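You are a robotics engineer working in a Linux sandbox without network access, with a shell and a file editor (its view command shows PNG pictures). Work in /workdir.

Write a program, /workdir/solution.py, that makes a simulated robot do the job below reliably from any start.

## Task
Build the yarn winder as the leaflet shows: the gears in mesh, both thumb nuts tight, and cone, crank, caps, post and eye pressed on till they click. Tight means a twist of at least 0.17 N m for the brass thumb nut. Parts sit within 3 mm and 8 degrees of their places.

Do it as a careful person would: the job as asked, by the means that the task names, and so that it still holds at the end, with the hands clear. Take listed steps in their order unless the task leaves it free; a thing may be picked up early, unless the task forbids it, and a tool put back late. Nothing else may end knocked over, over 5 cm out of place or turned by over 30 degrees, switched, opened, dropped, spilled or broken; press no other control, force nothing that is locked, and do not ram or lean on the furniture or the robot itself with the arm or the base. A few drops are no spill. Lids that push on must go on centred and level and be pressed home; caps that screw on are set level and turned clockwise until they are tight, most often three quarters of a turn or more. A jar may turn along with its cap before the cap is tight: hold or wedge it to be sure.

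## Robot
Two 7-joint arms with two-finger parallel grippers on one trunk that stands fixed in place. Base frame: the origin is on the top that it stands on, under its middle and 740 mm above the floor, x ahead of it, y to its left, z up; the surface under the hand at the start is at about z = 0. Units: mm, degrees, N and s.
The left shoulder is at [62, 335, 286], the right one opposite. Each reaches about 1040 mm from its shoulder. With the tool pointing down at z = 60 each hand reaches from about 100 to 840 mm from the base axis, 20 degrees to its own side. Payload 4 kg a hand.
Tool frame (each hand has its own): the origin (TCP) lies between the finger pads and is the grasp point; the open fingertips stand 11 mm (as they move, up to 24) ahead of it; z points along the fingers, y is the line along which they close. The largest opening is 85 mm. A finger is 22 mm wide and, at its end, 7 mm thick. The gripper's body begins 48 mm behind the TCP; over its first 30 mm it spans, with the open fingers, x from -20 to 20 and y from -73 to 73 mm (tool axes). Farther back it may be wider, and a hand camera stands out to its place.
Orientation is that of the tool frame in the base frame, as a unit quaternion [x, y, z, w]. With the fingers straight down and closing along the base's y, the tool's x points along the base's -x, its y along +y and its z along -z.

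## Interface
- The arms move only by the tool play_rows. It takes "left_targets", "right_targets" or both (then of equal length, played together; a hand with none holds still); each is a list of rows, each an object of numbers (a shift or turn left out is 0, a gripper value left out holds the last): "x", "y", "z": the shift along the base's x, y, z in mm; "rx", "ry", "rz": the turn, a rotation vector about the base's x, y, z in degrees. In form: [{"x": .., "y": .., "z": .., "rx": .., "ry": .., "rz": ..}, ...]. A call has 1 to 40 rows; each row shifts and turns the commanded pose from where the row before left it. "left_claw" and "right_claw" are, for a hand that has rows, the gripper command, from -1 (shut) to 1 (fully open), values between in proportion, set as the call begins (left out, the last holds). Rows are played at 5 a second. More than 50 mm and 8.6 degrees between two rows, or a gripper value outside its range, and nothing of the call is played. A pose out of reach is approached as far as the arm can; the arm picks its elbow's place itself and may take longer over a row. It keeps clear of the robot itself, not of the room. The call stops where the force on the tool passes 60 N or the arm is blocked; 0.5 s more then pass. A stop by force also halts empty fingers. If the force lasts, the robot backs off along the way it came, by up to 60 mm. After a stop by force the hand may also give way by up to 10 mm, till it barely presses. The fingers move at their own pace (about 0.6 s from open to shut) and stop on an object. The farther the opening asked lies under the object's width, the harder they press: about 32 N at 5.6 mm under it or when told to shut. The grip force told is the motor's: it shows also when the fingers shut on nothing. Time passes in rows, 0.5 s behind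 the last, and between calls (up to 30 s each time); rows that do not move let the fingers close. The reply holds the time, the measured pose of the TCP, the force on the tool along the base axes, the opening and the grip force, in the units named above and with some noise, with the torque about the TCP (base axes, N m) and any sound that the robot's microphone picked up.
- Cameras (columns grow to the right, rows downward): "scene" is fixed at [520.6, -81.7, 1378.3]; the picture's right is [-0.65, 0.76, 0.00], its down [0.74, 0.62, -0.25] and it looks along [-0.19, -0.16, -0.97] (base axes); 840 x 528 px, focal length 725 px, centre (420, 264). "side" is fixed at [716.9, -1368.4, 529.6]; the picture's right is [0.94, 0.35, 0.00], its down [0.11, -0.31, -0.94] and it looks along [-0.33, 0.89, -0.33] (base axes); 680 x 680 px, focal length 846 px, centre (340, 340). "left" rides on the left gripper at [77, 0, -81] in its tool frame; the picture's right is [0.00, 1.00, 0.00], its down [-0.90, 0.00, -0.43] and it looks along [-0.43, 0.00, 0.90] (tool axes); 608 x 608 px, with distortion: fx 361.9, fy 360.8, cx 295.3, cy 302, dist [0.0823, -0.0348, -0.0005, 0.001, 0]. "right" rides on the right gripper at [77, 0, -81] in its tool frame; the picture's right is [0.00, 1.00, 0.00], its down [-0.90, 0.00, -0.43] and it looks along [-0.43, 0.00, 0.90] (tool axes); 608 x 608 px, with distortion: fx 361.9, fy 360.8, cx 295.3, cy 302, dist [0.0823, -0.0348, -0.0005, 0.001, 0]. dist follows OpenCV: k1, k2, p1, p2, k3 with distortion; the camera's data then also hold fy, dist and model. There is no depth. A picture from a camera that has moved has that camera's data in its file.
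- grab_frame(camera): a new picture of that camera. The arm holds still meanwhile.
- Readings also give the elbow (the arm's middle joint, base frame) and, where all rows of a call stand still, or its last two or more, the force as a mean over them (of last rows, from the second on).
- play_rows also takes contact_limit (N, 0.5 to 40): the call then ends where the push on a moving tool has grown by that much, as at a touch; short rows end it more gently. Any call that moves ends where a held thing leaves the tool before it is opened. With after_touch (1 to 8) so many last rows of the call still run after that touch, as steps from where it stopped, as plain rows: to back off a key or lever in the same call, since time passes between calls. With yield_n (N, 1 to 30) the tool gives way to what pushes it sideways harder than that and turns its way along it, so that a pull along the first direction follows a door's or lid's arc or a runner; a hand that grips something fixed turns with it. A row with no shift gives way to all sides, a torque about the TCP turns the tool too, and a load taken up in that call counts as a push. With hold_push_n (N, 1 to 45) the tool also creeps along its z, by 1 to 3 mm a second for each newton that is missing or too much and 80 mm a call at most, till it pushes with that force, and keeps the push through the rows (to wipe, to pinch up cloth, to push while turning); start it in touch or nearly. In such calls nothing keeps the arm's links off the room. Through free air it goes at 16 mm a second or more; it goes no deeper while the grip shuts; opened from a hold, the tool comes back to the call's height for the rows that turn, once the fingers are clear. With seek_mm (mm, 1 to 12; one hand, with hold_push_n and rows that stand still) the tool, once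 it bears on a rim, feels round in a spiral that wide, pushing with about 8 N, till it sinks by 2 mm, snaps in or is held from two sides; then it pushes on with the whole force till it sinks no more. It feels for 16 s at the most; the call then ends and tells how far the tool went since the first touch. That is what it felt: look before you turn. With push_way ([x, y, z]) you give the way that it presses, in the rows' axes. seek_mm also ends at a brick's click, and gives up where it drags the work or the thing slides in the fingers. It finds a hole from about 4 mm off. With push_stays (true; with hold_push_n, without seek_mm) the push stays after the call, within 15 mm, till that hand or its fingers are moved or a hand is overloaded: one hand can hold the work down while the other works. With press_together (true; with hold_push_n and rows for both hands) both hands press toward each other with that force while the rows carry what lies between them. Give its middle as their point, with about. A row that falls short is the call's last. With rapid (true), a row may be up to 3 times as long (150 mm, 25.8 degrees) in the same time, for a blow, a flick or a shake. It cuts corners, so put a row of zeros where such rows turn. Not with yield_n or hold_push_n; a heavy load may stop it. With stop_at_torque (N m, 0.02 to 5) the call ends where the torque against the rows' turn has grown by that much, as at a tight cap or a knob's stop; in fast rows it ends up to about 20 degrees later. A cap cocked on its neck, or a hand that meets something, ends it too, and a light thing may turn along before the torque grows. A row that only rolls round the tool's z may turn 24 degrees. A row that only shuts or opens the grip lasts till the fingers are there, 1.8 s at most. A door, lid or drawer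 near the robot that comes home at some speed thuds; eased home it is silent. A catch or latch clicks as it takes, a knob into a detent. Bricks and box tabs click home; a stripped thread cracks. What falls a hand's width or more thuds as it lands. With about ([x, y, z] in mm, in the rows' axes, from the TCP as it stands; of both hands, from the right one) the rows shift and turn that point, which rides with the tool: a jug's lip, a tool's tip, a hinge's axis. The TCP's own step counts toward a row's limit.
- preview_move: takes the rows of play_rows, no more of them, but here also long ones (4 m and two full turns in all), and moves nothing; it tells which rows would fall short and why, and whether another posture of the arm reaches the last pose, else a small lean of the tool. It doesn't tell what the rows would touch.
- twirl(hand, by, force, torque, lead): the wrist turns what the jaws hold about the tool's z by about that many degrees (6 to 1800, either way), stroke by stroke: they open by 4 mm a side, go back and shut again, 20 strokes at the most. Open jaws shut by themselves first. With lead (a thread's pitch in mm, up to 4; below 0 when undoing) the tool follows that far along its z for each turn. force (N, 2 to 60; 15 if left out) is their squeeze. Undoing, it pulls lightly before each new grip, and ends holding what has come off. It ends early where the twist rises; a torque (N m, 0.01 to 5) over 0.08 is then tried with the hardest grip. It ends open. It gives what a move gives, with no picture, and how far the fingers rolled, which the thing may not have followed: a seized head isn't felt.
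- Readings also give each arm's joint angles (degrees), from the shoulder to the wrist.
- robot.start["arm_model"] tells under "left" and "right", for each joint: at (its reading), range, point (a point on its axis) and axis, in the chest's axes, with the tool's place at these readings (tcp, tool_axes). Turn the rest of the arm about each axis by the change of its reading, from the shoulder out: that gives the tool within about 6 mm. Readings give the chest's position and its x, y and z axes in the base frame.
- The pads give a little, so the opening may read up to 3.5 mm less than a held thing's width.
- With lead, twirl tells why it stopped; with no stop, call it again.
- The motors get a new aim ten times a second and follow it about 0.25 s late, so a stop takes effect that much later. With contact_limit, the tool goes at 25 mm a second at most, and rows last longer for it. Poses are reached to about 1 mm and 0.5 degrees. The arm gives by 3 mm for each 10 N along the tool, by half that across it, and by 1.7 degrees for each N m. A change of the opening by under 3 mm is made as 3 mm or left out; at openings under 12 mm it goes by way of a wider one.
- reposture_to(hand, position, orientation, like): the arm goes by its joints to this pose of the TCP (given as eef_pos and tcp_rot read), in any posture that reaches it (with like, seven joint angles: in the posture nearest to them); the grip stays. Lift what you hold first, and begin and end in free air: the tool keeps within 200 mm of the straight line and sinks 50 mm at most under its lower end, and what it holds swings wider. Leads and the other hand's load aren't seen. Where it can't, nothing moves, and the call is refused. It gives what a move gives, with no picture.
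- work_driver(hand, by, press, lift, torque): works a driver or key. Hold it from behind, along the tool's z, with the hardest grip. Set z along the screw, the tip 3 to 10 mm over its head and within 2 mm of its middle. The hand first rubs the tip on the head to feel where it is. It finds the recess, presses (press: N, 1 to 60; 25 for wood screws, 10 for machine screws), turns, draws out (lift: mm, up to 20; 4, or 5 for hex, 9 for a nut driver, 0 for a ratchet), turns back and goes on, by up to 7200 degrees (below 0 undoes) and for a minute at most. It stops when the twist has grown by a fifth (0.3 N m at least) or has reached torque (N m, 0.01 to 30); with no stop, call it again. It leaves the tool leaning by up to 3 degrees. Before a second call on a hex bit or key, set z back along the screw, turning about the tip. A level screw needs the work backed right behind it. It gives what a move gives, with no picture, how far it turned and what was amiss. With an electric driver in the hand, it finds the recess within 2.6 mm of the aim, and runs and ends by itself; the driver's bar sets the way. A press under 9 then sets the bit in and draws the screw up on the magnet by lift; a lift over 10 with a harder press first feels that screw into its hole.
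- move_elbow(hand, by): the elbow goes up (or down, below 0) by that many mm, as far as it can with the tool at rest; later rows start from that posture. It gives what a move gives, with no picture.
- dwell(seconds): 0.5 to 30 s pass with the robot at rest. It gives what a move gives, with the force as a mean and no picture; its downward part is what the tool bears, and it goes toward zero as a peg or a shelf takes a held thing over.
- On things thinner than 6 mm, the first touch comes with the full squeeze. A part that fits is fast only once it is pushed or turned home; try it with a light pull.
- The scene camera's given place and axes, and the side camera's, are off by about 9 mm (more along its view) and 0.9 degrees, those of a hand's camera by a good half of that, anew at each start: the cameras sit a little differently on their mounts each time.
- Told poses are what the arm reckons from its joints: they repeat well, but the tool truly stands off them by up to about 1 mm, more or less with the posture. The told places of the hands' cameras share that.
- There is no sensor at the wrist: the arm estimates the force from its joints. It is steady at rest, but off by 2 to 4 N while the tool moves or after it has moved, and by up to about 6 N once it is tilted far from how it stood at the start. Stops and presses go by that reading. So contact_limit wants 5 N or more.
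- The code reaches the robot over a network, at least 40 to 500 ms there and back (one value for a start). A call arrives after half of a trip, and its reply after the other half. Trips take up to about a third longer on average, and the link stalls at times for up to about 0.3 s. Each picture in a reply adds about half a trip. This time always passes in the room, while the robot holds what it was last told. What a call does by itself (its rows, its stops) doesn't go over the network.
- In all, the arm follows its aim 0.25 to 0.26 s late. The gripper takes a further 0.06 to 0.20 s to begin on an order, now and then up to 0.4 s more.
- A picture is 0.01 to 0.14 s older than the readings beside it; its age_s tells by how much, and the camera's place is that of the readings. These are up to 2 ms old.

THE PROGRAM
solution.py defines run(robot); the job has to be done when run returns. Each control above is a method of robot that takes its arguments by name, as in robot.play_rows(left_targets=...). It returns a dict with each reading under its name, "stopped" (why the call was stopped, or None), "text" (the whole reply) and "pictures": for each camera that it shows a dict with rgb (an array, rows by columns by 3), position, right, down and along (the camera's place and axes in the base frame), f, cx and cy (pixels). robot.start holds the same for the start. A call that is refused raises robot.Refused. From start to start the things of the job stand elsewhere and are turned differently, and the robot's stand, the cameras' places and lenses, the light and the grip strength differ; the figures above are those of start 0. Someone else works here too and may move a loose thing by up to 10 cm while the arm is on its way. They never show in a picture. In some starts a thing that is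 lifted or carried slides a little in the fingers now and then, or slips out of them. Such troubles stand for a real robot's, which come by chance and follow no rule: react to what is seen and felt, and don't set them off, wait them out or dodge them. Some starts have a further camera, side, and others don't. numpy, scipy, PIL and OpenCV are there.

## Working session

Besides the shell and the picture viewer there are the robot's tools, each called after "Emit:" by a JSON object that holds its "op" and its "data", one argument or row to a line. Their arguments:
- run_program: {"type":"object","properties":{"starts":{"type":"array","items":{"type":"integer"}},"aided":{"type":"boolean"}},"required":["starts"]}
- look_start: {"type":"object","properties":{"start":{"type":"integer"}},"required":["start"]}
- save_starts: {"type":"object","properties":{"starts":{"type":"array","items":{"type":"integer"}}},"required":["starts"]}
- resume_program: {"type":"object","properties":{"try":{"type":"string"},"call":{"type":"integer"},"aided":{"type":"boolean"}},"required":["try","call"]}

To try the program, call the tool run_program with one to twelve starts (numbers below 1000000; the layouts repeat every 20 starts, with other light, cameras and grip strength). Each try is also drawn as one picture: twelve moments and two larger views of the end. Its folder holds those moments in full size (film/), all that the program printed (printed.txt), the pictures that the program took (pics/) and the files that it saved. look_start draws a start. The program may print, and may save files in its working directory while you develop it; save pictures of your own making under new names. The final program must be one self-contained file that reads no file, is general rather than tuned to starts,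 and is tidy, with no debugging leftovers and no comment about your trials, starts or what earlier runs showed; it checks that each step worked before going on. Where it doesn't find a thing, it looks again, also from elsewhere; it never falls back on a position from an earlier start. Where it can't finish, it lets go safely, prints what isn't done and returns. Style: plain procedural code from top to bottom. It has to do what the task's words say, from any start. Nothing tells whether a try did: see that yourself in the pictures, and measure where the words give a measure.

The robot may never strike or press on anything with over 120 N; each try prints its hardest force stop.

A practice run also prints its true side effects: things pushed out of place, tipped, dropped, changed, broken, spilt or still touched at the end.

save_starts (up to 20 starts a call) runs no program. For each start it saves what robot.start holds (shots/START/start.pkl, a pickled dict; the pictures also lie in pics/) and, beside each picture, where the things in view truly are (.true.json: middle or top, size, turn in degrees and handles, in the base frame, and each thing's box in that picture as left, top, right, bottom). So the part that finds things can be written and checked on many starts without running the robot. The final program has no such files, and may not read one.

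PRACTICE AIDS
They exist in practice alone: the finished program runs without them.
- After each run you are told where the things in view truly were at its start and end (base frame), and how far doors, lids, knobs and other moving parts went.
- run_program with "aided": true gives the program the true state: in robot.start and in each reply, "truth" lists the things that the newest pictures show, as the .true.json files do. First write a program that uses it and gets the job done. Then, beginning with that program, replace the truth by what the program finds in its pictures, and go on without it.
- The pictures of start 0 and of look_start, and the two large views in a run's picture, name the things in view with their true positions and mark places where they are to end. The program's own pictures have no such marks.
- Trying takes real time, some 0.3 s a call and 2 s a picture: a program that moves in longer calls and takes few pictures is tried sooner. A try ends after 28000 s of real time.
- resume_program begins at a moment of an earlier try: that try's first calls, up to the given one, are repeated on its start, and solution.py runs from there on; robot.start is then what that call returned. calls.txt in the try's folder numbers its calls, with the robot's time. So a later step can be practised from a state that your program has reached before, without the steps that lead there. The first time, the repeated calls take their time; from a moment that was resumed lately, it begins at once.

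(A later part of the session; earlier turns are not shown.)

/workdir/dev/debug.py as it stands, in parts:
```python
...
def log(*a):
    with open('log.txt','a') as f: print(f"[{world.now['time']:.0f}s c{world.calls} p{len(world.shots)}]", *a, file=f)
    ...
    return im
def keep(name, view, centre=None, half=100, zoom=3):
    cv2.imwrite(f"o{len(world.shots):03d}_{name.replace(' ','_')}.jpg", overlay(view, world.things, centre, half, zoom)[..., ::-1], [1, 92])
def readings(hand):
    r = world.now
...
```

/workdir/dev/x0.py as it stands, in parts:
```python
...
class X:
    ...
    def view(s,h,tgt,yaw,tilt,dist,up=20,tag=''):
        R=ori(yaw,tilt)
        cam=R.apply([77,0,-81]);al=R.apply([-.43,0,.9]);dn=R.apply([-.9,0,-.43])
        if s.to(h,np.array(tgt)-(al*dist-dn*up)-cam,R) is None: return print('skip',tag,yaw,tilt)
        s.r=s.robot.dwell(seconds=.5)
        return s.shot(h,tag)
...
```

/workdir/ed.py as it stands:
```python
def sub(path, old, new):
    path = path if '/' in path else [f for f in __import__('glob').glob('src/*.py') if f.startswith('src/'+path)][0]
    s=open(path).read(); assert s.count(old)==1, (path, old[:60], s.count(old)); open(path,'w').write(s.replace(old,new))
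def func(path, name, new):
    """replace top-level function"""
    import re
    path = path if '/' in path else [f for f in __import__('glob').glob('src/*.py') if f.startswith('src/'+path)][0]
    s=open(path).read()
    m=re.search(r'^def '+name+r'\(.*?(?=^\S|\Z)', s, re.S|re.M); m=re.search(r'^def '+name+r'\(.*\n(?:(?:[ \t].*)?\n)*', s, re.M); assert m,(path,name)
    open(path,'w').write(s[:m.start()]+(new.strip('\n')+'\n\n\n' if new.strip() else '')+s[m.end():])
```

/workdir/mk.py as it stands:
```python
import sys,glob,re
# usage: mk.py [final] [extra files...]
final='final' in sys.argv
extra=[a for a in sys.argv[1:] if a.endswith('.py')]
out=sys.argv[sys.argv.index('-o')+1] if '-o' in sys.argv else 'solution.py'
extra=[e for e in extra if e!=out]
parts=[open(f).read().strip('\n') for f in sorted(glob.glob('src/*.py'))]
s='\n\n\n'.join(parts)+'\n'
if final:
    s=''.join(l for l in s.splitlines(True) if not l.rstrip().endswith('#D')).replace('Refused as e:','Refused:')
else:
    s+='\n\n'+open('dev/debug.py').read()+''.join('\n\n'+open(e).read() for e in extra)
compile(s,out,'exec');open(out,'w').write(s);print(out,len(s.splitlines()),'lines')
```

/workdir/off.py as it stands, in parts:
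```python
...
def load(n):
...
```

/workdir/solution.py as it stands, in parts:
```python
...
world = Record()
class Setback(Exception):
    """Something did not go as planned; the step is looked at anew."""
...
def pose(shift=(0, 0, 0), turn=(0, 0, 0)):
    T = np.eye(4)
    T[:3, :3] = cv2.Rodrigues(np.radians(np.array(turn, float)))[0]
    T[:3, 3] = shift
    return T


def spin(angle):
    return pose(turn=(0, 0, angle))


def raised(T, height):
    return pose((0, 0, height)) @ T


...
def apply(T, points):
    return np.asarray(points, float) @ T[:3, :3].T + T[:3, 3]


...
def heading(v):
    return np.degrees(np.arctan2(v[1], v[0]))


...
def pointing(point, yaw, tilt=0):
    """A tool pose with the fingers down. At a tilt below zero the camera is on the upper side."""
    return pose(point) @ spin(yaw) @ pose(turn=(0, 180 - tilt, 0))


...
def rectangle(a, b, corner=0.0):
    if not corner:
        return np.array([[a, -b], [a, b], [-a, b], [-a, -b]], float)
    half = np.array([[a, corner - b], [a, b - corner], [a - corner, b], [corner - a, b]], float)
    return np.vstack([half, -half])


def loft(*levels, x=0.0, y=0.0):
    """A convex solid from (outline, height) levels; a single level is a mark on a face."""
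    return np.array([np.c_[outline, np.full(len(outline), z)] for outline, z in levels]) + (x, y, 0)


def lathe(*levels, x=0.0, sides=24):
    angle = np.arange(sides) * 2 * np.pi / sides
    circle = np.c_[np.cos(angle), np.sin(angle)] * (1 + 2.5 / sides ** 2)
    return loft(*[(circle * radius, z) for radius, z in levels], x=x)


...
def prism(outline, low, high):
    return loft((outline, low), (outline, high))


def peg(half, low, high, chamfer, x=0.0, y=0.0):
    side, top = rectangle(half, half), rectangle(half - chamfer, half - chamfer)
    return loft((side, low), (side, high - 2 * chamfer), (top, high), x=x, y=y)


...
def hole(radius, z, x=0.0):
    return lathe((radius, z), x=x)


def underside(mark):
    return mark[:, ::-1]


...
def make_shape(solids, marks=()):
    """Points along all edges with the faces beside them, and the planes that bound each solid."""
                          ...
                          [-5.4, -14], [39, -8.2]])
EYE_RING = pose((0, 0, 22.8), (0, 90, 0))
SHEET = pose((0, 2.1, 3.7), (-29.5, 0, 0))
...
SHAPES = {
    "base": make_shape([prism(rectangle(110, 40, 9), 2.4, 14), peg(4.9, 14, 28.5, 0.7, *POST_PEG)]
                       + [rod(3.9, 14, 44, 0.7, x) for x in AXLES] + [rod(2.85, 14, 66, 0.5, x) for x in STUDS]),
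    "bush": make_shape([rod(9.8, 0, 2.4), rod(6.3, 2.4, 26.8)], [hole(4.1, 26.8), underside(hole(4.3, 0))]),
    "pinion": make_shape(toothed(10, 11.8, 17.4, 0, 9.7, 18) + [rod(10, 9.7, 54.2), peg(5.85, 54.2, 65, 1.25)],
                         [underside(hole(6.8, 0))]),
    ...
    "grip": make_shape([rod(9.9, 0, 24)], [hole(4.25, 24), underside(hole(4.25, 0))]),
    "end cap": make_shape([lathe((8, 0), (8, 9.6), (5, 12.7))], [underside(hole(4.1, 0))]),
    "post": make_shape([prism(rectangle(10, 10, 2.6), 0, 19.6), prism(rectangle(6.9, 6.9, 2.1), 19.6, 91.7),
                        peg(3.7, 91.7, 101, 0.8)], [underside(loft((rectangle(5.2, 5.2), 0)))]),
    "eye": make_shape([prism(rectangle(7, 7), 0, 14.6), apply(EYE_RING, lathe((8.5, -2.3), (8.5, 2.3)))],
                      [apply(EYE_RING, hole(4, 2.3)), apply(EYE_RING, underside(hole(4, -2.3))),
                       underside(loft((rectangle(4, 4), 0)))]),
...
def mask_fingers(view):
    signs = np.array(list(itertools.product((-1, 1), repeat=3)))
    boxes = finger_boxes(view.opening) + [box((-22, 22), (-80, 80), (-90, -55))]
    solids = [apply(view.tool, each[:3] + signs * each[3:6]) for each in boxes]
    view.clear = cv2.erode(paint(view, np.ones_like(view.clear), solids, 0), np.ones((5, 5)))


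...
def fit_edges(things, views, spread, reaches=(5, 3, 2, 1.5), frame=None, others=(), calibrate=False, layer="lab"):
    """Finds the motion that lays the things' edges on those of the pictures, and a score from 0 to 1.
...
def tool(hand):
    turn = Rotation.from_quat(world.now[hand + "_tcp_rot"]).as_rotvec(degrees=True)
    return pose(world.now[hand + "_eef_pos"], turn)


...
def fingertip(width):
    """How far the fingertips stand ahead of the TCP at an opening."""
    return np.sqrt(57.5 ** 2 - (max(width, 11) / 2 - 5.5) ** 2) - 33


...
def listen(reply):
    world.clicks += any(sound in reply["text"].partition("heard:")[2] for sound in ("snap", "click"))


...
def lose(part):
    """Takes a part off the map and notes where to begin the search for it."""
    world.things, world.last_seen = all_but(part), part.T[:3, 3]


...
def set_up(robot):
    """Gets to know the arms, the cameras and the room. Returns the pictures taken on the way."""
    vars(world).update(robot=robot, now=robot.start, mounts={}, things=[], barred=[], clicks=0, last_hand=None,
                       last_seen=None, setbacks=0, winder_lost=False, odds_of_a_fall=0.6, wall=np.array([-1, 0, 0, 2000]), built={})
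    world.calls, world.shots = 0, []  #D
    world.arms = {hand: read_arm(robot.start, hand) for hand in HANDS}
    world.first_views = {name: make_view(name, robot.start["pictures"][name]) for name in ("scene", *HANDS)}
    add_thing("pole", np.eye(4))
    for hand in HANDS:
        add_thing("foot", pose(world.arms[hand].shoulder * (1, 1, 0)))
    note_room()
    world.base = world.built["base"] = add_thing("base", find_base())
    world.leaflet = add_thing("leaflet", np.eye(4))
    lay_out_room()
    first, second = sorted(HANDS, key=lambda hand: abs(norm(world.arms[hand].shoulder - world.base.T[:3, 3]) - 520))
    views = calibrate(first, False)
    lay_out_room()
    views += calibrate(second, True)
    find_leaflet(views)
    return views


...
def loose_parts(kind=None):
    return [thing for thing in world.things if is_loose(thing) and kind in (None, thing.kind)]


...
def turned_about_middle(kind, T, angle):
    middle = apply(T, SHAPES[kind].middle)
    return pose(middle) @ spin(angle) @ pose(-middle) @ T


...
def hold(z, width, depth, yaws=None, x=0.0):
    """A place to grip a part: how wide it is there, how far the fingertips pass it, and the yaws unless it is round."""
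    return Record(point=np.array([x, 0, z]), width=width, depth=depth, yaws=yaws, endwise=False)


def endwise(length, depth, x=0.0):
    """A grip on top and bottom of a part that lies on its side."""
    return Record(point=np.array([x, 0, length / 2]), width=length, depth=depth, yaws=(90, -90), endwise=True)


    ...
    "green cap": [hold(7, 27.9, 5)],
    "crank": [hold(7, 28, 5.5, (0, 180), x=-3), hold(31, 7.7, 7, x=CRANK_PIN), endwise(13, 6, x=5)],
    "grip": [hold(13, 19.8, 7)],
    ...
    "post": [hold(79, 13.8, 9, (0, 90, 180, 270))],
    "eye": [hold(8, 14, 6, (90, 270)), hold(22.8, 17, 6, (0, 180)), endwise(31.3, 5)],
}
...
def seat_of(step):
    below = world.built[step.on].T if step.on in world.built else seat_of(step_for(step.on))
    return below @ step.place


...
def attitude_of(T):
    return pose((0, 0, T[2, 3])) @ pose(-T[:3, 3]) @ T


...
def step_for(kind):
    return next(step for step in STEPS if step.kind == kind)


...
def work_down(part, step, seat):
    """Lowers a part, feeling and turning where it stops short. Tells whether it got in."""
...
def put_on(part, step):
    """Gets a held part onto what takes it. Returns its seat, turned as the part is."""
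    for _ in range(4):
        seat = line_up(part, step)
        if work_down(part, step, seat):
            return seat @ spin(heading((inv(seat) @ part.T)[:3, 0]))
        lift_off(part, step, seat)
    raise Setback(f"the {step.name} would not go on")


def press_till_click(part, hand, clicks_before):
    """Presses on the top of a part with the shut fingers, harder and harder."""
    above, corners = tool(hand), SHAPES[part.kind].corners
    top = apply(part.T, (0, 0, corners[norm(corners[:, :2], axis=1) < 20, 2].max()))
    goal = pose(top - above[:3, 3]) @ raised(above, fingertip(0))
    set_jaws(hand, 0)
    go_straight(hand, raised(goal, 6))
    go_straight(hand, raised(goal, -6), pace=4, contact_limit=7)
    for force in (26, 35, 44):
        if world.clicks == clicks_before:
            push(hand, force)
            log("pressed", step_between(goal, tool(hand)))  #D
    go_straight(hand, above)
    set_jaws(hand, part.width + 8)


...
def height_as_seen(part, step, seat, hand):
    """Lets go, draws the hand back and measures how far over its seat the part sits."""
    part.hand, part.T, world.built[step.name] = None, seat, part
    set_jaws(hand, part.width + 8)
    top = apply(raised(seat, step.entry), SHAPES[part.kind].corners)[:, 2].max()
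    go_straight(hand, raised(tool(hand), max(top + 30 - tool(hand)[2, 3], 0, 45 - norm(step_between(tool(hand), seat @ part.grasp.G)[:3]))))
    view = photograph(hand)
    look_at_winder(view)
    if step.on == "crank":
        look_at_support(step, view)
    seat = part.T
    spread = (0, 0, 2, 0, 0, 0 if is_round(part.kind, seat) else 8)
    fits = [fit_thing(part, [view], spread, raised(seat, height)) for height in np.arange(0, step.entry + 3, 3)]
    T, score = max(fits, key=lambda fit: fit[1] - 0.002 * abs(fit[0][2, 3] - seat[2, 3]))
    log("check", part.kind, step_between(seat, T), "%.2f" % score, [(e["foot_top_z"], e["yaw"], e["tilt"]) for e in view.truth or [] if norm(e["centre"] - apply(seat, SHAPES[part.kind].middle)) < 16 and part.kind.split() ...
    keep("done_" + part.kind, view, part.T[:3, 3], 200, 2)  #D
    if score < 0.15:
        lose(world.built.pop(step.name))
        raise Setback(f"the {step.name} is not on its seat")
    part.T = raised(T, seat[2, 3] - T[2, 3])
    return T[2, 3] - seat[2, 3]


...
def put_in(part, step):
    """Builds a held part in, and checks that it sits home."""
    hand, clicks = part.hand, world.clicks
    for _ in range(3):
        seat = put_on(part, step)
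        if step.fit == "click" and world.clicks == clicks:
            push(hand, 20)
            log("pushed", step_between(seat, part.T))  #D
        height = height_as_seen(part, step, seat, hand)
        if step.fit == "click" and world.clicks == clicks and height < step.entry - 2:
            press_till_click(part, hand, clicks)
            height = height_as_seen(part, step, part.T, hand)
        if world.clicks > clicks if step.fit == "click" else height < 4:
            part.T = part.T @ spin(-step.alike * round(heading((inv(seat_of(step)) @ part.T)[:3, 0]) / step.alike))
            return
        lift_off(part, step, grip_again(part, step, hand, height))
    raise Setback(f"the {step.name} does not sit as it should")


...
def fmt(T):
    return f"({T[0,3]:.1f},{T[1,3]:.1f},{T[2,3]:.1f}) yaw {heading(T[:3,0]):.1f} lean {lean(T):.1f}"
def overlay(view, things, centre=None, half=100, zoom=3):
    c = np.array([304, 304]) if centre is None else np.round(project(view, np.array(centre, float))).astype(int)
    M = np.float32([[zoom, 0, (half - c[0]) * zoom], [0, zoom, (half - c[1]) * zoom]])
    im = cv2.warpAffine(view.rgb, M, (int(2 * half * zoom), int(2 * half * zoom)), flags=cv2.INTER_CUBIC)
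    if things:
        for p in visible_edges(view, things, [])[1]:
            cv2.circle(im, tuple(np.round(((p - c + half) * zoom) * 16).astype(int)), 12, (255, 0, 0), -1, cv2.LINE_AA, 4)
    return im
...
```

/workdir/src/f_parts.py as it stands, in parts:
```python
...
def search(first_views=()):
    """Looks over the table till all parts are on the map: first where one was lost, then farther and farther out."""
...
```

```bash
cd /workdir && cat > crop.py <<'EOF'
# usage: crop.py run  idx:x,y,z:half ...   (raw crops around a point)
import pickle,sys,glob
exec(open('solution.py').read())
shots=pickle.load(open(glob.glob('runs/'+sys.argv[1]+'*')[0]+'/shots.pkl','rb'))
d=pickle.load(open(sorted(glob.glob(glob.glob('runs/'+sys.argv[1]+'*')[0]+'/state_*.pkl'))[0],'rb')); vars(world).update(d)
ims=[]
for a in sys.argv[2:]:
    i,p,h=a.split(':'); v=Record(**shots[int(i)-1]); p=eval(p) if p!='t' else v.tool[:3,3]+v.tool[:3,2]*12
    ims.append(cv2.resize(overlay(v,[],p,int(h),200/int(h)),(400,400)))
while len(ims)%4: ims.append(ims[0]*0)
cv2.imwrite('v/a.png',np.vstack([np.hstack(ims[i:i+4]) for i in range(0,len(ims),4)])[...,::-1])
EOF
python3 crop.py 024 16:172,-355,7:50 17:t:80 18:260,46,7:50 19:t:80 20:360,96,15:50 21:t:80 23:390,-8,120:60 12:368,-187,115:50
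```

```text
(no output)
```

View /workdir/v/a.png

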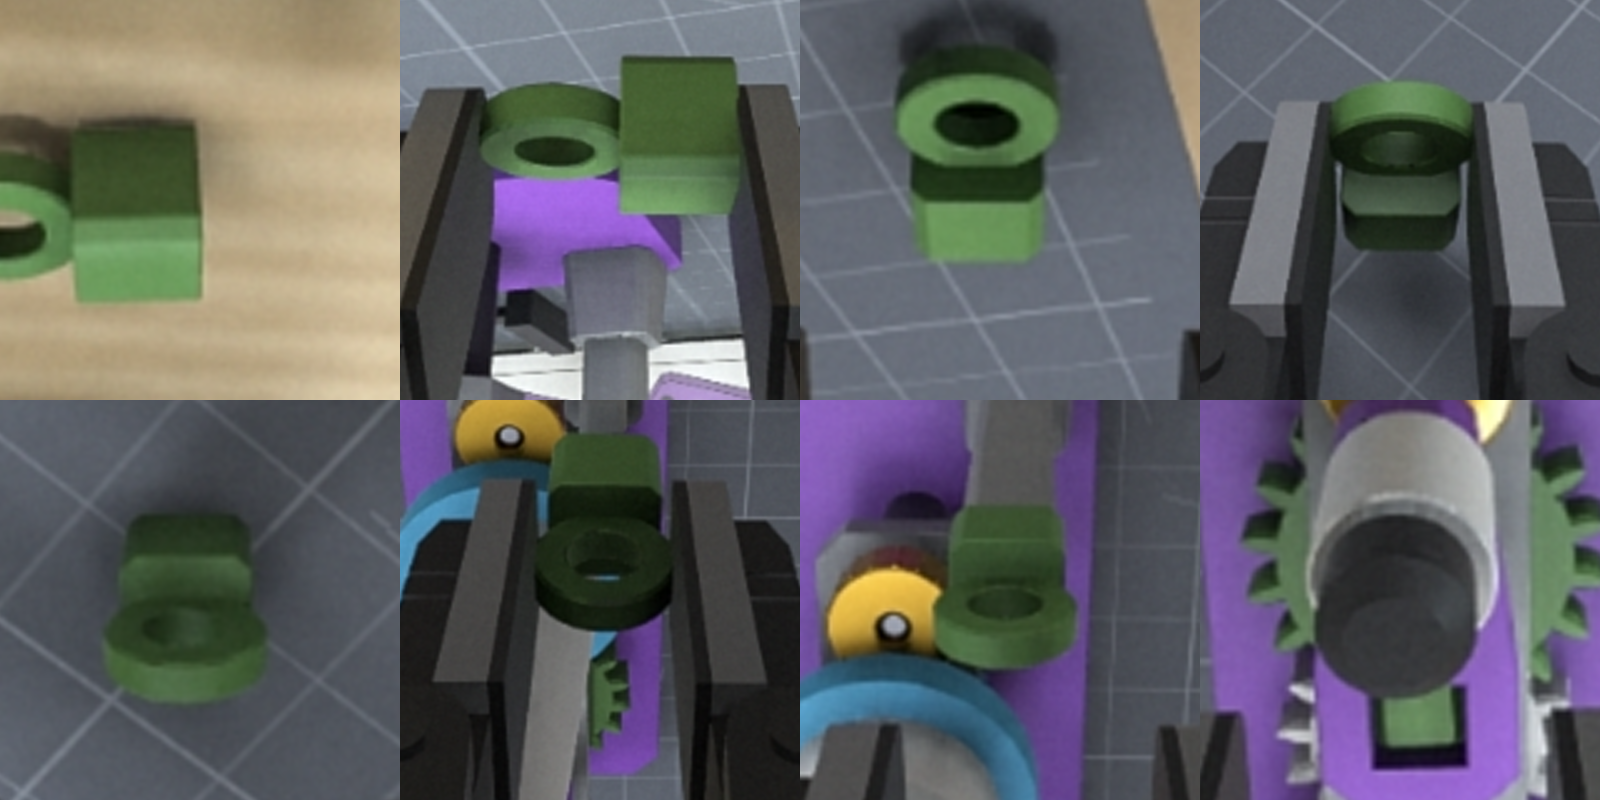

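```bash
cd /workdir && cat > t31.py <<'EOF'
import pickle,sys
exec(open('solution.py').read())
def mk(s):
    v=Record(**s); sm=cv2.GaussianBlur(v.rgb.astype(np.float32)/255,(0,0),0.6); v.lab=cv2.cvtColor(sm,cv2.COLOR_RGB2Lab); v.size=np.array(sm.shape[1::-1]); v.clear=np.ones(sm.shape[:2],np.uint8); mask_fingers(v); return v
def tune(kind, make, p, cases, steps=(0.5,0.25,0.12)):
    p=np.array(p,float)
    def ev(p, update=False):
        SHAPES[kind]=make(*p); tot=[]
        for c in cases:
            v,T,mode=c
            if mode=='table': T=raised(T,-apply(T,SHAPES[kind].corners)[:,2].min()); sp=(3,3,.05,0,0,5)
            elif mode=='seat': sp=(3,3,.05,0,0,5)
            else: sp=(3,3,.3,2,2,5)
            m,s=fit_edges([Record(kind=kind,T=T)],[v],sp,(8,5,3,2,1.5) if update else (3,2,1.5)); tot.append(s)
            if update: c[1]=m@T
        return np.array(tot)
    ev(p,True); best=ev(p,True).sum(); print(kind,ev(p).round(2).tolist())
    for st in steps:
        for rep in range(3):
            ch=False
            for i in range(len(p)):
                for sg in (1,-1):
                    q=p.copy(); q[i]+=sg*st; s=ev(q).sum()
                    if s>best+1e-3: p,best,ch=q,s,True; break
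            best=ev(p,True).sum()
            if not ch: break
    print(kind,p.round(2).tolist(),ev(p).round(2).tolist())
    return [cv2.resize(overlay(c[0],[Record(kind=kind,T=c[1])],apply(c[1],SHAPES[kind].middle),70,3),(320,320)) for c in cases]
if __name__=='__main__':
    d=pickle.load(open('runs/024_start3/state_eye_0.pkl','rb')); vars(world).update(d)
    shots=pickle.load(open('runs/024_start3/shots.pkl','rb')); V=lambda i: mk(shots[i-1])
    def eye(a,c,h,z,R,r,t):
        ring=pose((0,0,z),(0,90,0))
        return make_shape([prism(rectangle(a,a,c),0,h),apply(ring,lathe((R,-t),(R,t)))],[apply(ring,hole(r,t)),apply(ring,underside(hole(r,-t))),underside(loft((rectangle(4,4),0)))])
    T0=loose_parts('eye')[0].T@np.eye(4); T0=turned_about_middle('eye',T0,4)
    T1=pose((262.4,48.6,0))@spin(75.6-heading(T0[:3,0]))@attitude_of(T0)
    print(fmt(T0),fmt(T1))
    T1=pose((262.4,48.6,0))@spin(160-4)@attitude_of(T0)
    v17,v21=V(17),V(21)
    ims=tune('eye',eye,[7.5,1.8,14,22.3,9.5,5,2.5],[[V(16),T0,'table'],[V(18),T1,'table'],[V(20),pose((357,96.8,0))@spin(42),'table'],[V(23),seat_of(step_for('eye')),'seat'],
       [v21,v21.tool@inv(pointing((0,0,22.8),0)@pose((0,0,6-fingertip(17)))),'hand']])
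    d0=pickle.load(open('runs/024_start3/state_end_cap_0.pkl','rb')); tab=lambda k:[t.T for t in d0['things'] if t.kind==k][0]
    v11=V(11)
    ims+=tune('end cap',lambda r,h,r2,h2:make_shape([lathe((r,0),(r,h),(r2,h2))]),[8,9.6,5,12.7],[[V(10),tab('end cap'),'table'],[v11,v11.tool@inv(pointing((0,0,6),0)@pose((0,0,4-fingertip(16)))),'hand'],[V(12),world.built['end cap'].T,'seat'],[V(13),world.built['end cap'].T,'seat'],[V(15),world.built['end cap'].T,'seat']])
    def post(a,c,h,b,c2,h2,p,h3,c3): return make_shape([prism(rectangle(a,a,c),0,h),prism(rectangle(b,b,c2),h,h2),peg(p,h2,h3,c3)])
    P=world.built['post'].T
    ims+=tune('post',post,[10,2.6,19.6,6.9,2.1,91.7,3.7,101,0.8],[[V(13),tab('post'),'table'],[V(15),P,'seat'],[V(12),tab('post'),'table'],[V(20),P,'seat'],[V(17),P,'seat']])
    cv2.imwrite('v/a.png',np.vstack([np.hstack(ims[i:i+5]) for i in range(0,len(ims),5)])[...,::-1])
EOF
OMP_NUM_THREADS=1 python3 t31.py
```

```text
(173.1,-355.1,7.0) yaw -80.7 lean 90.0 (262.4,48.6,7.0) yaw 75.6 lean 90.0
eye [0.63, 0.64, 0.54, 0.5, 0.52]
eye [7.88, 1.93, 14.0, 22.04, 9.38, 4.87, 2.25] [0.77, 0.85, 0.62, 0.6, 0.66]
end cap [0.5, 0.55, 0.52, 0.0, 0.0]
end cap [8.0, 9.73, 5.12, 12.83] [0.5, 0.58, 0.52, 0.0, 0.0]
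post [0.44, 0.41, 0.52, 0.48, 0.67]
post [10.0, 2.6, 21.22, 6.9, 2.35, 93.45, 3.7, 102.75, 0.92] [0.44, 0.45, 0.56, 0.56, 0.68]
```

View /workdir/v/a.png

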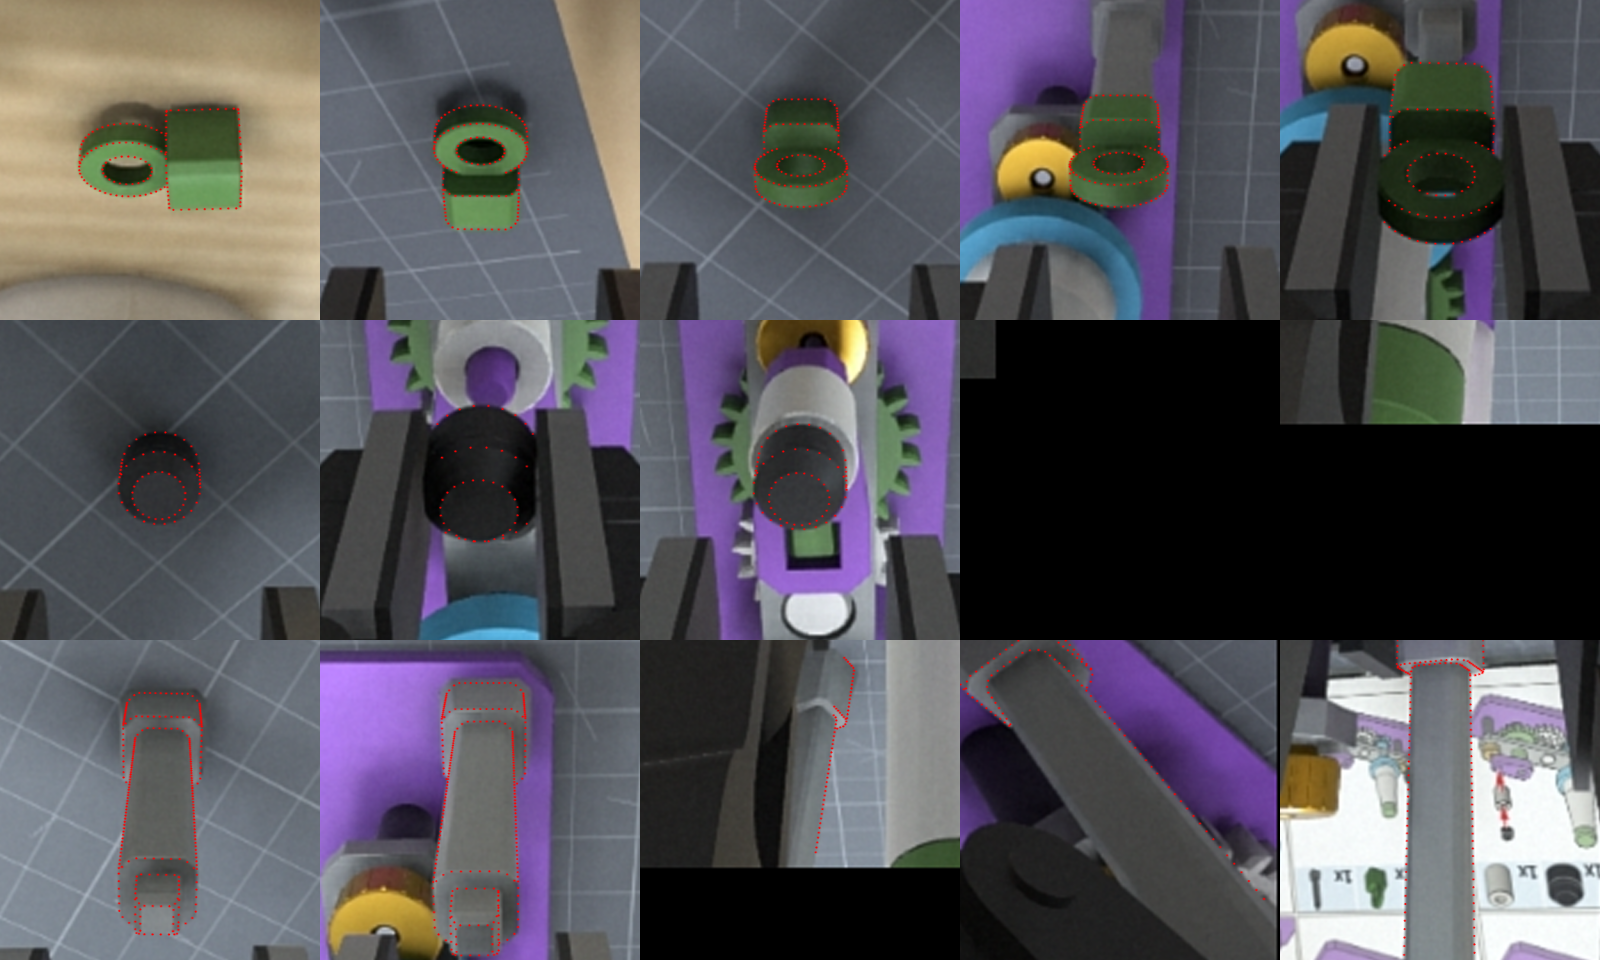

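```bash
cd /workdir && python3 - <<'EOF'
from ed import *
sub('b_','EYE_RING = pose((0, 0, 22.8), (0, 90, 0))','EYE_RING = pose((0, 0, 22.2), (0, 90, 0))')
sub('b_','''prism(rectangle(7, 7), 0, 14.6), apply(EYE_RING, lathe((8.5, -2.3), (8.5, 2.3)))],
                      [apply(EYE_RING, hole(4, 2.3)), apply(EYE_RING, underside(hole(4, -2.3))),''','''prism(rectangle(7.9, 7.9, 1.9), 0, 14), apply(EYE_RING, lathe((9.4, -2.25), (9.4, 2.25)))],
                      [apply(EYE_RING, hole(4.9, 2.25)), apply(EYE_RING, underside(hole(4.9, -2.25))),''')
sub('b_','lathe((8, 0), (8, 9.6), (5, 12.7))','lathe((8, 0), (8, 9.7), (5.1, 12.8))')
sub('g_','[hold(8, 14, 6, (90, 270)), hold(22.8, 17, 6, (0, 180)), endwise(31.3, 5)]','[hold(8, 15.8, 6, (90, 270)), hold(22.2, 18.9, 6, (0, 180)), endwise(31.6, 5)]')
sub('g_','hold(7, 28, 5.5, (0, 180), x=-3)','hold(7, 27, 5.5, (0, 180), x=-3)')
sub('i_','''    if score < 0.15:
        lose(world.built.pop(step.name))
        raise Setback(f"the {step.name} is not on its seat")
''','''    if score < 0.15 and not has_clicked(step):
        lose(world.built.pop(step.name))
        raise Setback(f"the {step.name} is not on its seat")
''')
sub('i_','def press_till_click(part, hand, clicks_before):','''def has_clicked(step):
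    return step.fit == "click" and world.click_heard


def press_till_click(part, hand):''')
sub('i_','        if world.clicks == clicks_before:\n','        if not world.click_heard:\n')
sub('i_','''    hand, clicks = part.hand, world.clicks
    for _ in range(3):
        seat = put_on(part, step)
        if step.fit == "click" and world.clicks == clicks:''','''    hand, world.click_heard = part.hand, False
    for _ in range(3):
        seat = put_on(part, step)
        if step.fit == "click" and not world.click_heard:''')
sub('i_','''        if step.fit == "click" and world.clicks == clicks and height < step.entry - 2:
            press_till_click(part, hand, clicks)''','''        if step.fit == "click" and not world.click_heard and height < step.entry - 2:
            press_till_click(part, hand)''')
sub('i_','        if world.clicks > clicks if step.fit == "click" else height < 4:','        if has_clicked(step) or step.fit != "click" and height < 4:')
sub('i_','''        if work_down(part, step, seat):
            return seat''','''        if work_down(part, step, seat) or has_clicked(step):
            return seat''')
sub('e_','world.clicks += any(','world.click_heard |= any(')
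sub('f_find','clicks=0,','click_heard=False,')
sub('dev/debug.py','''def keep(name, view, centre=None, half=100, zoom=3):
''','''def keep(name, view, centre=None, half=100, zoom=3):
    view.tag = (name, [(t.kind, t.T.copy(), t.hand) for t in world.things], dict(world.mounts))
''')
EOF
python3 mk.py; ls -ld --time-style=full-iso runs/021*/film.png runs/021*/solution.py | awk '{print $7,$9}'; nproc
```

```text
solution.py 1951 lines
00:00:00.000000000 runs/021_start17/film.png
21:35:19.550923377 runs/021_start17/solution.py
00:00:00.000000000 runs/021_start18/film.png
21:35:48.209228758 runs/021_start18/solution.py
00:00:00.000000000 runs/021_start2/film.png
21:35:20.290350474 runs/021_start2/solution.py
00:00:00.000000000 runs/021_start30/film.png
21:35:20.094749844 runs/021_start30/solution.py
00:00:00.000000000 runs/021_start7/film.png
21:35:50.193366045 runs/021_start7/solution.py
00:00:00.000000000 runs/021_start8/film.png
21:35:47.996703253 runs/021_start8/solution.py
00:00:00.000000000 runs/021_start9/film.png
21:35:17.541347998 runs/021_start9/solution.py
2
```

```bash
cd /workdir && cat > sm.py <<'EOF'
import sys,glob,re
# short summary of runs: anomalies only
for d in sorted(glob.glob('runs/'+sys.argv[1]+'*')):
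    try: L=open(d+'/log.txt').read().split('\n')
    except Exception: print(d,'no log'); continue
    pr=open(d+'/printed.txt').read().strip().split('\n')
    print('==',d[5:],L[-2][:60],'|',' / '.join(pr[-3:])[-260:])
    step='setup'; ns=0; out=[]
    for l in L:
        m=re.match(r'\[(\d+)s c(\d+) p(\d+)\] (.*)',l)
        if not m: continue
        t=m[4].strip(); show=None
        if t.startswith('search'): ns+=1; continue
        if ns and not t.startswith(('found','preview','reposture','stopped')): out.append(f'  {step}: {ns} search views'); ns=0
        if t.startswith('STEP'): step=re.sub(r' \d+ call.*','',t[5:]); continue
        f=lambda pat:float(re.search(pat,t)[1])
        if t.startswith(('SETBACK','DEAD','gone','refused','find winder','stopped','reposture','nudge')) or 'USED' in t: show=t
        elif t.startswith('detour'): show=re.sub(r'\.\d','',t)
        elif t.startswith('SOUND') and 'snap' not in t: show=t
        elif t.startswith('look') and f(r'score (\S+)')<0.33: show=t
        elif t.startswith('check') and (f(r'\] (\S+) ')<0.28 or abs(float(t.split('[')[1].split()[2]))>1.8): show=t
        elif t.startswith('winder') and float(t.split()[-1])<0.42: show=t
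        elif t.startswith('twist') and step!='platter': show=t
        elif t.startswith('pressed') and step not in('crank',): show=t
        elif t.startswith('in hand') and f(r'\] (\S+) ')<0.3: show=t
        if show: out.append(f'  {step} p{m[3]}: '+re.sub(r'\s+',' ',re.sub(r'; the commanded pose.*','',show))[:int(sys.argv[2]) if len(sys.argv)>2 else 130])
    print('\n'.join(out[:45]))
EOF
python3 sm.py 024
```

```text
== 024_start3 [1338s c561 p23] END real 353 cpu 32 | 
  crank p0: detour crank right 45 (606,-353,13) yaw -45 lean 90 to (309,121,-0) yaw -120 lean 0
  end cap p12: check end cap [ 0. 0. -0.6 0. 0. 0. ] 0.18 [([109.0, 122.0], -2.0, 1)]
  eye p15: detour eye right 90 (172,-355,7) yaw -84 lean 90 to (259,45,7) yaw 75 lean 90
  eye p17: in hand eye [-2.7 1. -0. 0. 0. 1.8] 0.36 USED [-1.1 1.2 -3.1 0. -4. 1.7] 0.63
  eye p17: detour eye left -60 (259,45,7) yaw 75 lean 90 to (359,96,-0) yaw 40 lean 0
  eye p19: in hand eye [-1.2 0.7 -0. 0. 0. -1.2] 0.24 USED [ 1.8 -0.4 -6.5 0. -1.1 0.8] 0.36
  eye p20: look eye [-2.8 0.5 0. 0. 0. 2.3] fit 0.91 share 1.01 score 0.32
  eye p21: in hand eye [-0.5 -0.3 -0. 0. -0. -0.5] 0.31 USED [ 2.5 0.1 -5.5 0. -2. 1.9] 0.41
  eye p22: check eye [ 0. 0. 1.9 0. 0. -3. ] 0.21 []
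  eye p22: pressed [ 1.6 -1.3 -0.1 -0.4 -0.2 -0. ]
  eye p23: check eye [ 0. 0. -0. 0. 0. -2.] 0.27 []
```

Emit:
{"op": "run_program", "data": {
  "starts": [0,1,2,7],
  "aided": true
}}

```text
start 0: the program ran to its end; ended at 1323 s after 860 calls; force stops 0; side effects: none; picture: runs/025_start0/film.png
truly, at the start (base frame, mm): brass bush middle [347.0, 6.0, 14.0], turned -51.0 degrees; brass bush middle [363.0, -344.0, 14.0], turned 101.0 degrees; brass bush middle [230.0, 14.0, 14.0], turned -82.0 degrees; blue pinion middle [-12.0, -147.0, 33.0], turned 175.0 degrees; white double gear middle [97.0, -190.0, 19.0], turned -158.0 degrees; green drive gear middle [539.0, -344.0, 33.0], turned 144.0 degrees; black spacer middle [323.0, -246.0, 16.0], turned -54.0 degrees; black spacer middle [337.0, -309.0, 16.0], turned -49.0 degrees; grey bridge plate middle [419.0, -94.0, 16.0], turned -45.0 degrees; white crank grip middle [688.0, -274.0, 12.0], turned -165.0 degrees; blue platter middle [165.0, -108.0, 14.0], turned 43.0 degrees; brass thumb nut middle [500.0, -243.0, 7.0], turned 120.0 degrees; brass thumb nut middle [662.0, -333.0, 7.0], turned 62.0 degrees; purple crank middle [463.0, -528.0, 12.0], turned 83.0 degrees; black end cap middle [615.0, -319.0, 7.0], turned 58.0 degrees; white yarn cone middle [128.0, -11.0, 17.0], turned -145.0 degrees
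truly, at the end (base frame, mm): brass bush middle [340.0, -168.0, 28.0], turned 160.0 degrees; brass bush middle [313.0, -140.0, 28.0], turned 113.0 degrees; brass bush middle [369.0, -198.0, 28.0], turned 33.0 degrees; white double gear middle [340.0, -169.0, 36.0], turned 136.0 degrees; green drive gear middle [370.0, -198.0, 50.0], turned -44.0 degrees; black spacer middle [399.0, -228.0, 30.0], turned 35.0 degrees; black spacer middle [291.0, -118.0, 30.0], turned -155.0 degrees; grey bridge plate middle [345.0, -173.0, 50.0], turned -45.0 degrees; white crank grip middle [396.0, -223.0, 96.0], turned -163.0 degrees; blue platter middle [313.0, -140.0, 86.0], turned 39.0 degrees; brass thumb nut middle [399.0, -228.0, 61.0], turned -149.0 degrees; brass thumb nut middle [291.0, -118.0, 61.0], turned -78.0 degrees; purple crank middle [382.0, -210.0, 94.0], turned -44.0 degrees; black end cap middle [396.0, -223.0, 115.0], turned -47.0 degrees; white yarn cone middle [313.0, -140.0, 122.0], turned 97.0 degrees; green cone cap middle [313.0, -140.0, 161.0], turned -118.0 degrees
double gear: the left arm found no way
double gear: the left arm found no way
double gear: the left arm found no way
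cone: the right arm found no way
cone: the left arm found no way
cone: the left arm found no way
cone: the left arm found no way
cone: the left arm found no way
cone: the left arm found no way
The yarn winder is built.

start 1: the program ran to its end; ended at 1267 s after 627 calls; force stops 0; side effects: none; picture: runs/025_start1/film.png
truly, at the start (base frame, mm): brass bush middle [169.0, -232.0, 14.0], turned 3.0 degrees; brass bush middle [145.0, -536.0, 14.0], turned 143.0 degrees; brass bush middle [327.0, -211.0, 14.0], turned 24.0 degrees; blue pinion middle [486.0, -52.0, 33.0], turned -115.0 degrees; white double gear middle [161.0, -66.0, 19.0], turned 67.0 degrees; green drive gear middle [297.0, -526.0, 33.0], turned -59.0 degrees; black spacer middle [141.0, -188.0, 16.0], turned 76.0 degrees; black spacer middle [379.0, -562.0, 16.0], turned 147.0 degrees; grey bridge plate middle [433.0, -364.0, 16.0], turned -88.0 degrees; white crank grip middle [329.0, -639.0, 12.0], turned -80.0 degrees; blue platter middle [259.0, -91.0, 14.0], turned 2.0 degrees; brass thumb nut middle [187.0, -466.0, 7.0], turned 155.0 degrees; brass thumb nut middle [177.0, -732.0, 7.0], turned -73.0 degrees; purple crank middle [141.0, -600.0, 12.0], turned 130.0 degrees; black end cap middle [387.0, -434.0, 7.0], turned 53.0 degrees; white yarn cone middle [416.0, -170.0, 17.0], turned 152.0 degrees
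truly, at the end (base frame, mm): brass bush middle [318.0, -360.0, 28.0], turned 153.0 degrees; brass bush middle [319.0, -402.0, 28.0], turned 11.0 degrees; brass bush middle [317.0, -321.0, 28.0], turned -142.0 degrees; blue pinion middle [317.0, -321.0, 50.0], turned -88.0 degrees; white double gear middle [318.0, -360.0, 36.0], turned -89.0 degrees; green drive gear middle [319.0, -402.0, 50.0], turned 95.0 degrees; black spacer middle [321.0, -444.0, 30.0], turned 32.0 degrees; black spacer middle [317.0, -290.0, 30.0], turned -151.0 degrees; grey bridge plate middle [319.0, -367.0, 50.0], turned -89.0 degrees; white crank grip middle [323.0, -437.0, 96.0], turned -2.0 degrees; blue platter middle [317.0, -321.0, 86.0], turned -177.0 degrees; brass thumb nut middle [320.0, -444.0, 61.0], turned -135.0 degrees; brass thumb nut middle [316.0, -290.0, 61.0], turned -128.0 degrees; purple crank middle [321.0, -418.0, 94.0], turned -85.0 degrees; black end cap middle [323.0, -438.0, 115.0], turned 115.0 degrees; white yarn cone middle [317.0, -321.0, 122.0], turned -118.0 degrees
third bush: the grip on the bush failed
third bush: a part is not where it was
green cap: the left arm found no way
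green cap: the left arm found no way
green cap: the left arm found no way
green cap: the left arm found no way
green cap: the left arm found no way
green cap: the left arm found no way
green cap: the left arm found no way
The yarn winder is built.

start 2: the program ran to its end; ended at 1222 s after 616 calls; force stops 0; side effects: none; picture: runs/025_start2/film.png
truly, at the start (base frame, mm): brass bush middle [441.0, -88.0, 14.0], turned -58.0 degrees; brass bush middle [303.0, -36.0, 14.0], turned 154.0 degrees; brass bush middle [148.0, -42.0, 14.0], turned -22.0 degrees; blue pinion middle [357.0, -39.0, 33.0], turned 148.0 degrees; white double gear middle [452.0, 143.0, 19.0], turned 12.0 degrees; green drive gear middle [505.0, -604.0, 33.0], turned -51.0 degrees; black spacer middle [219.0, -40.0, 16.0], turned 114.0 degrees; black spacer middle [227.0, -473.0, 16.0], turned 146.0 degrees; grey bridge plate middle [480.0, -213.0, 16.0], turned -90.0 degrees; white crank grip middle [438.0, -155.0, 12.0], turned -18.0 degrees; blue platter middle [200.0, 63.0, 14.0], turned -155.0 degrees; brass thumb nut middle [427.0, -353.0, 7.0], turned -14.0 degrees; brass thumb nut middle [287.0, -577.0, 7.0], turned -89.0 degrees; purple crank middle [90.0, -449.0, 12.0], turned 125.0 degrees; black end cap middle [317.0, -353.0, 7.0], turned -101.0 degrees; white yarn cone middle [623.0, 63.0, 17.0], turned 174.0 degrees
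truly, at the end (base frame, mm): brass bush middle [370.0, -210.0, 28.0], turned 123.0 degrees; brass bush middle [370.0, -171.0, 28.0], turned -90.0 degrees; brass bush middle [370.0, -253.0, 28.0], turned -147.0 degrees; blue pinion middle [370.0, -171.0, 50.0], turned -117.0 degrees; white double gear middle [370.0, -210.0, 36.0], turned 103.0 degrees; green drive gear middle [370.0, -253.0, 50.0], turned 86.0 degrees; black spacer middle [370.0, -140.0, 30.0], turned -110.0 degrees; black spacer middle [370.0, -294.0, 30.0], turned 42.0 degrees; grey bridge plate middle [370.0, -218.0, 50.0], turned -90.0 degrees; white crank grip middle [368.0, -288.0, 96.0], turned -137.0 degrees; blue platter middle [371.0, -171.0, 86.0], turned 153.0 degrees; brass thumb nut middle [370.0, -140.0, 61.0], turned -168.0 degrees; brass thumb nut middle [370.0, -294.0, 61.0], turned 177.0 degrees; purple crank middle [369.0, -269.0, 94.0], turned -94.0 degrees; black end cap middle [368.0, -289.0, 115.0], turned -101.0 degrees; white yarn cone middle [371.0, -171.0, 122.0], turned -35.0 degrees
The yarn winder is built.

start 7: the program ran to its end; ended at 911 s after 532 calls; force stops 0; side effects: none; picture: runs/025_start7/film.png
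truly, at the start (base frame, mm): brass bush middle [281.0, -16.0, 14.0], turned 50.0 degrees; brass bush middle [480.0, -138.0, 14.0], turned 58.0 degrees; brass bush middle [678.0, -396.0, 14.0], turned -105.0 degrees; blue pinion middle [420.0, 46.0, 33.0], turned -155.0 degrees; white double gear middle [89.0, -184.0, 19.0], turned 109.0 degrees; green drive gear middle [622.0, -464.0, 33.0], turned 89.0 degrees; black spacer middle [369.0, -456.0, 16.0], turned -71.0 degrees; black spacer middle [753.0, -502.0, 16.0], turned 108.0 degrees; grey bridge plate middle [563.0, -237.0, 16.0], turned -40.0 degrees; white crank grip middle [662.0, -559.0, 12.0], turned -49.0 degrees; blue platter middle [271.0, -368.0, 14.0], turned 92.0 degrees; brass thumb nut middle [858.0, -479.0, 7.0], turned 108.0 degrees; brass thumb nut middle [569.0, -612.0, 7.0], turned -12.0 degrees; purple crank middle [460.0, -469.0, 12.0], turned -178.0 degrees; black end cap middle [404.0, -368.0, 7.0], turned 137.0 degrees; white yarn cone middle [312.0, -214.0, 17.0], turned 3.0 degrees
truly, at the end (base frame, mm): brass bush middle [280.0, -24.0, 8.0], turned -109.0 degrees; brass bush middle [482.0, -312.0, 28.0], turned 88.0 degrees; brass bush middle [455.0, -285.0, 28.0], turned -164.0 degrees; blue pinion middle [420.0, 46.0, 33.0], turned -155.0 degrees; white double gear middle [89.0, -184.0, 19.0], turned 109.0 degrees; green drive gear middle [622.0, -464.0, 33.0], turned 89.0 degrees; black spacer middle [369.0, -456.0, 16.0], turned -71.0 degrees; black spacer middle [753.0, -502.0, 16.0], turned 108.0 degrees; grey bridge plate middle [563.0, -237.0, 16.0], turned -40.0 degrees; white crank grip middle [662.0, -559.0, 12.0], turned -49.0 degrees; blue platter middle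 [271.0, -368.0, 14.0], turned 92.0 degrees; brass thumb nut middle [858.0, -479.0, 7.0], turned 108.0 degrees; brass thumb nut middle [569.0, -612.0, 7.0], turned -12.0 degrees; purple crank middle [460.0, -469.0, 12.0], turned -178.0 degrees; black end cap middle [404.0, -368.0, 7.0], turned 137.0 degrees; white yarn cone middle [312.0, -214.0, 17.0], turned 3.0 degrees
third bush: the bush slipped out of the fingers
third bush: the bush could not be brought to hand
third bush: the bush could not be brought to hand
third bush: the bush could not be brought to hand
third bush: no hand can get at the bush
third bush: no hand can get at the bush
third bush: no hand can get at the bush
third bush: no hand can get at the bush
third bush: no hand can get at the bush
third bush: no hand can get at the bush
Stopped: the third bush could not be built in. Not done: third bush, pinion, double gear, drive gear, first spacer, second spacer, bridge, first nut, second nut, platter, cone, green cap, crank, grip, end cap, post, eye
```

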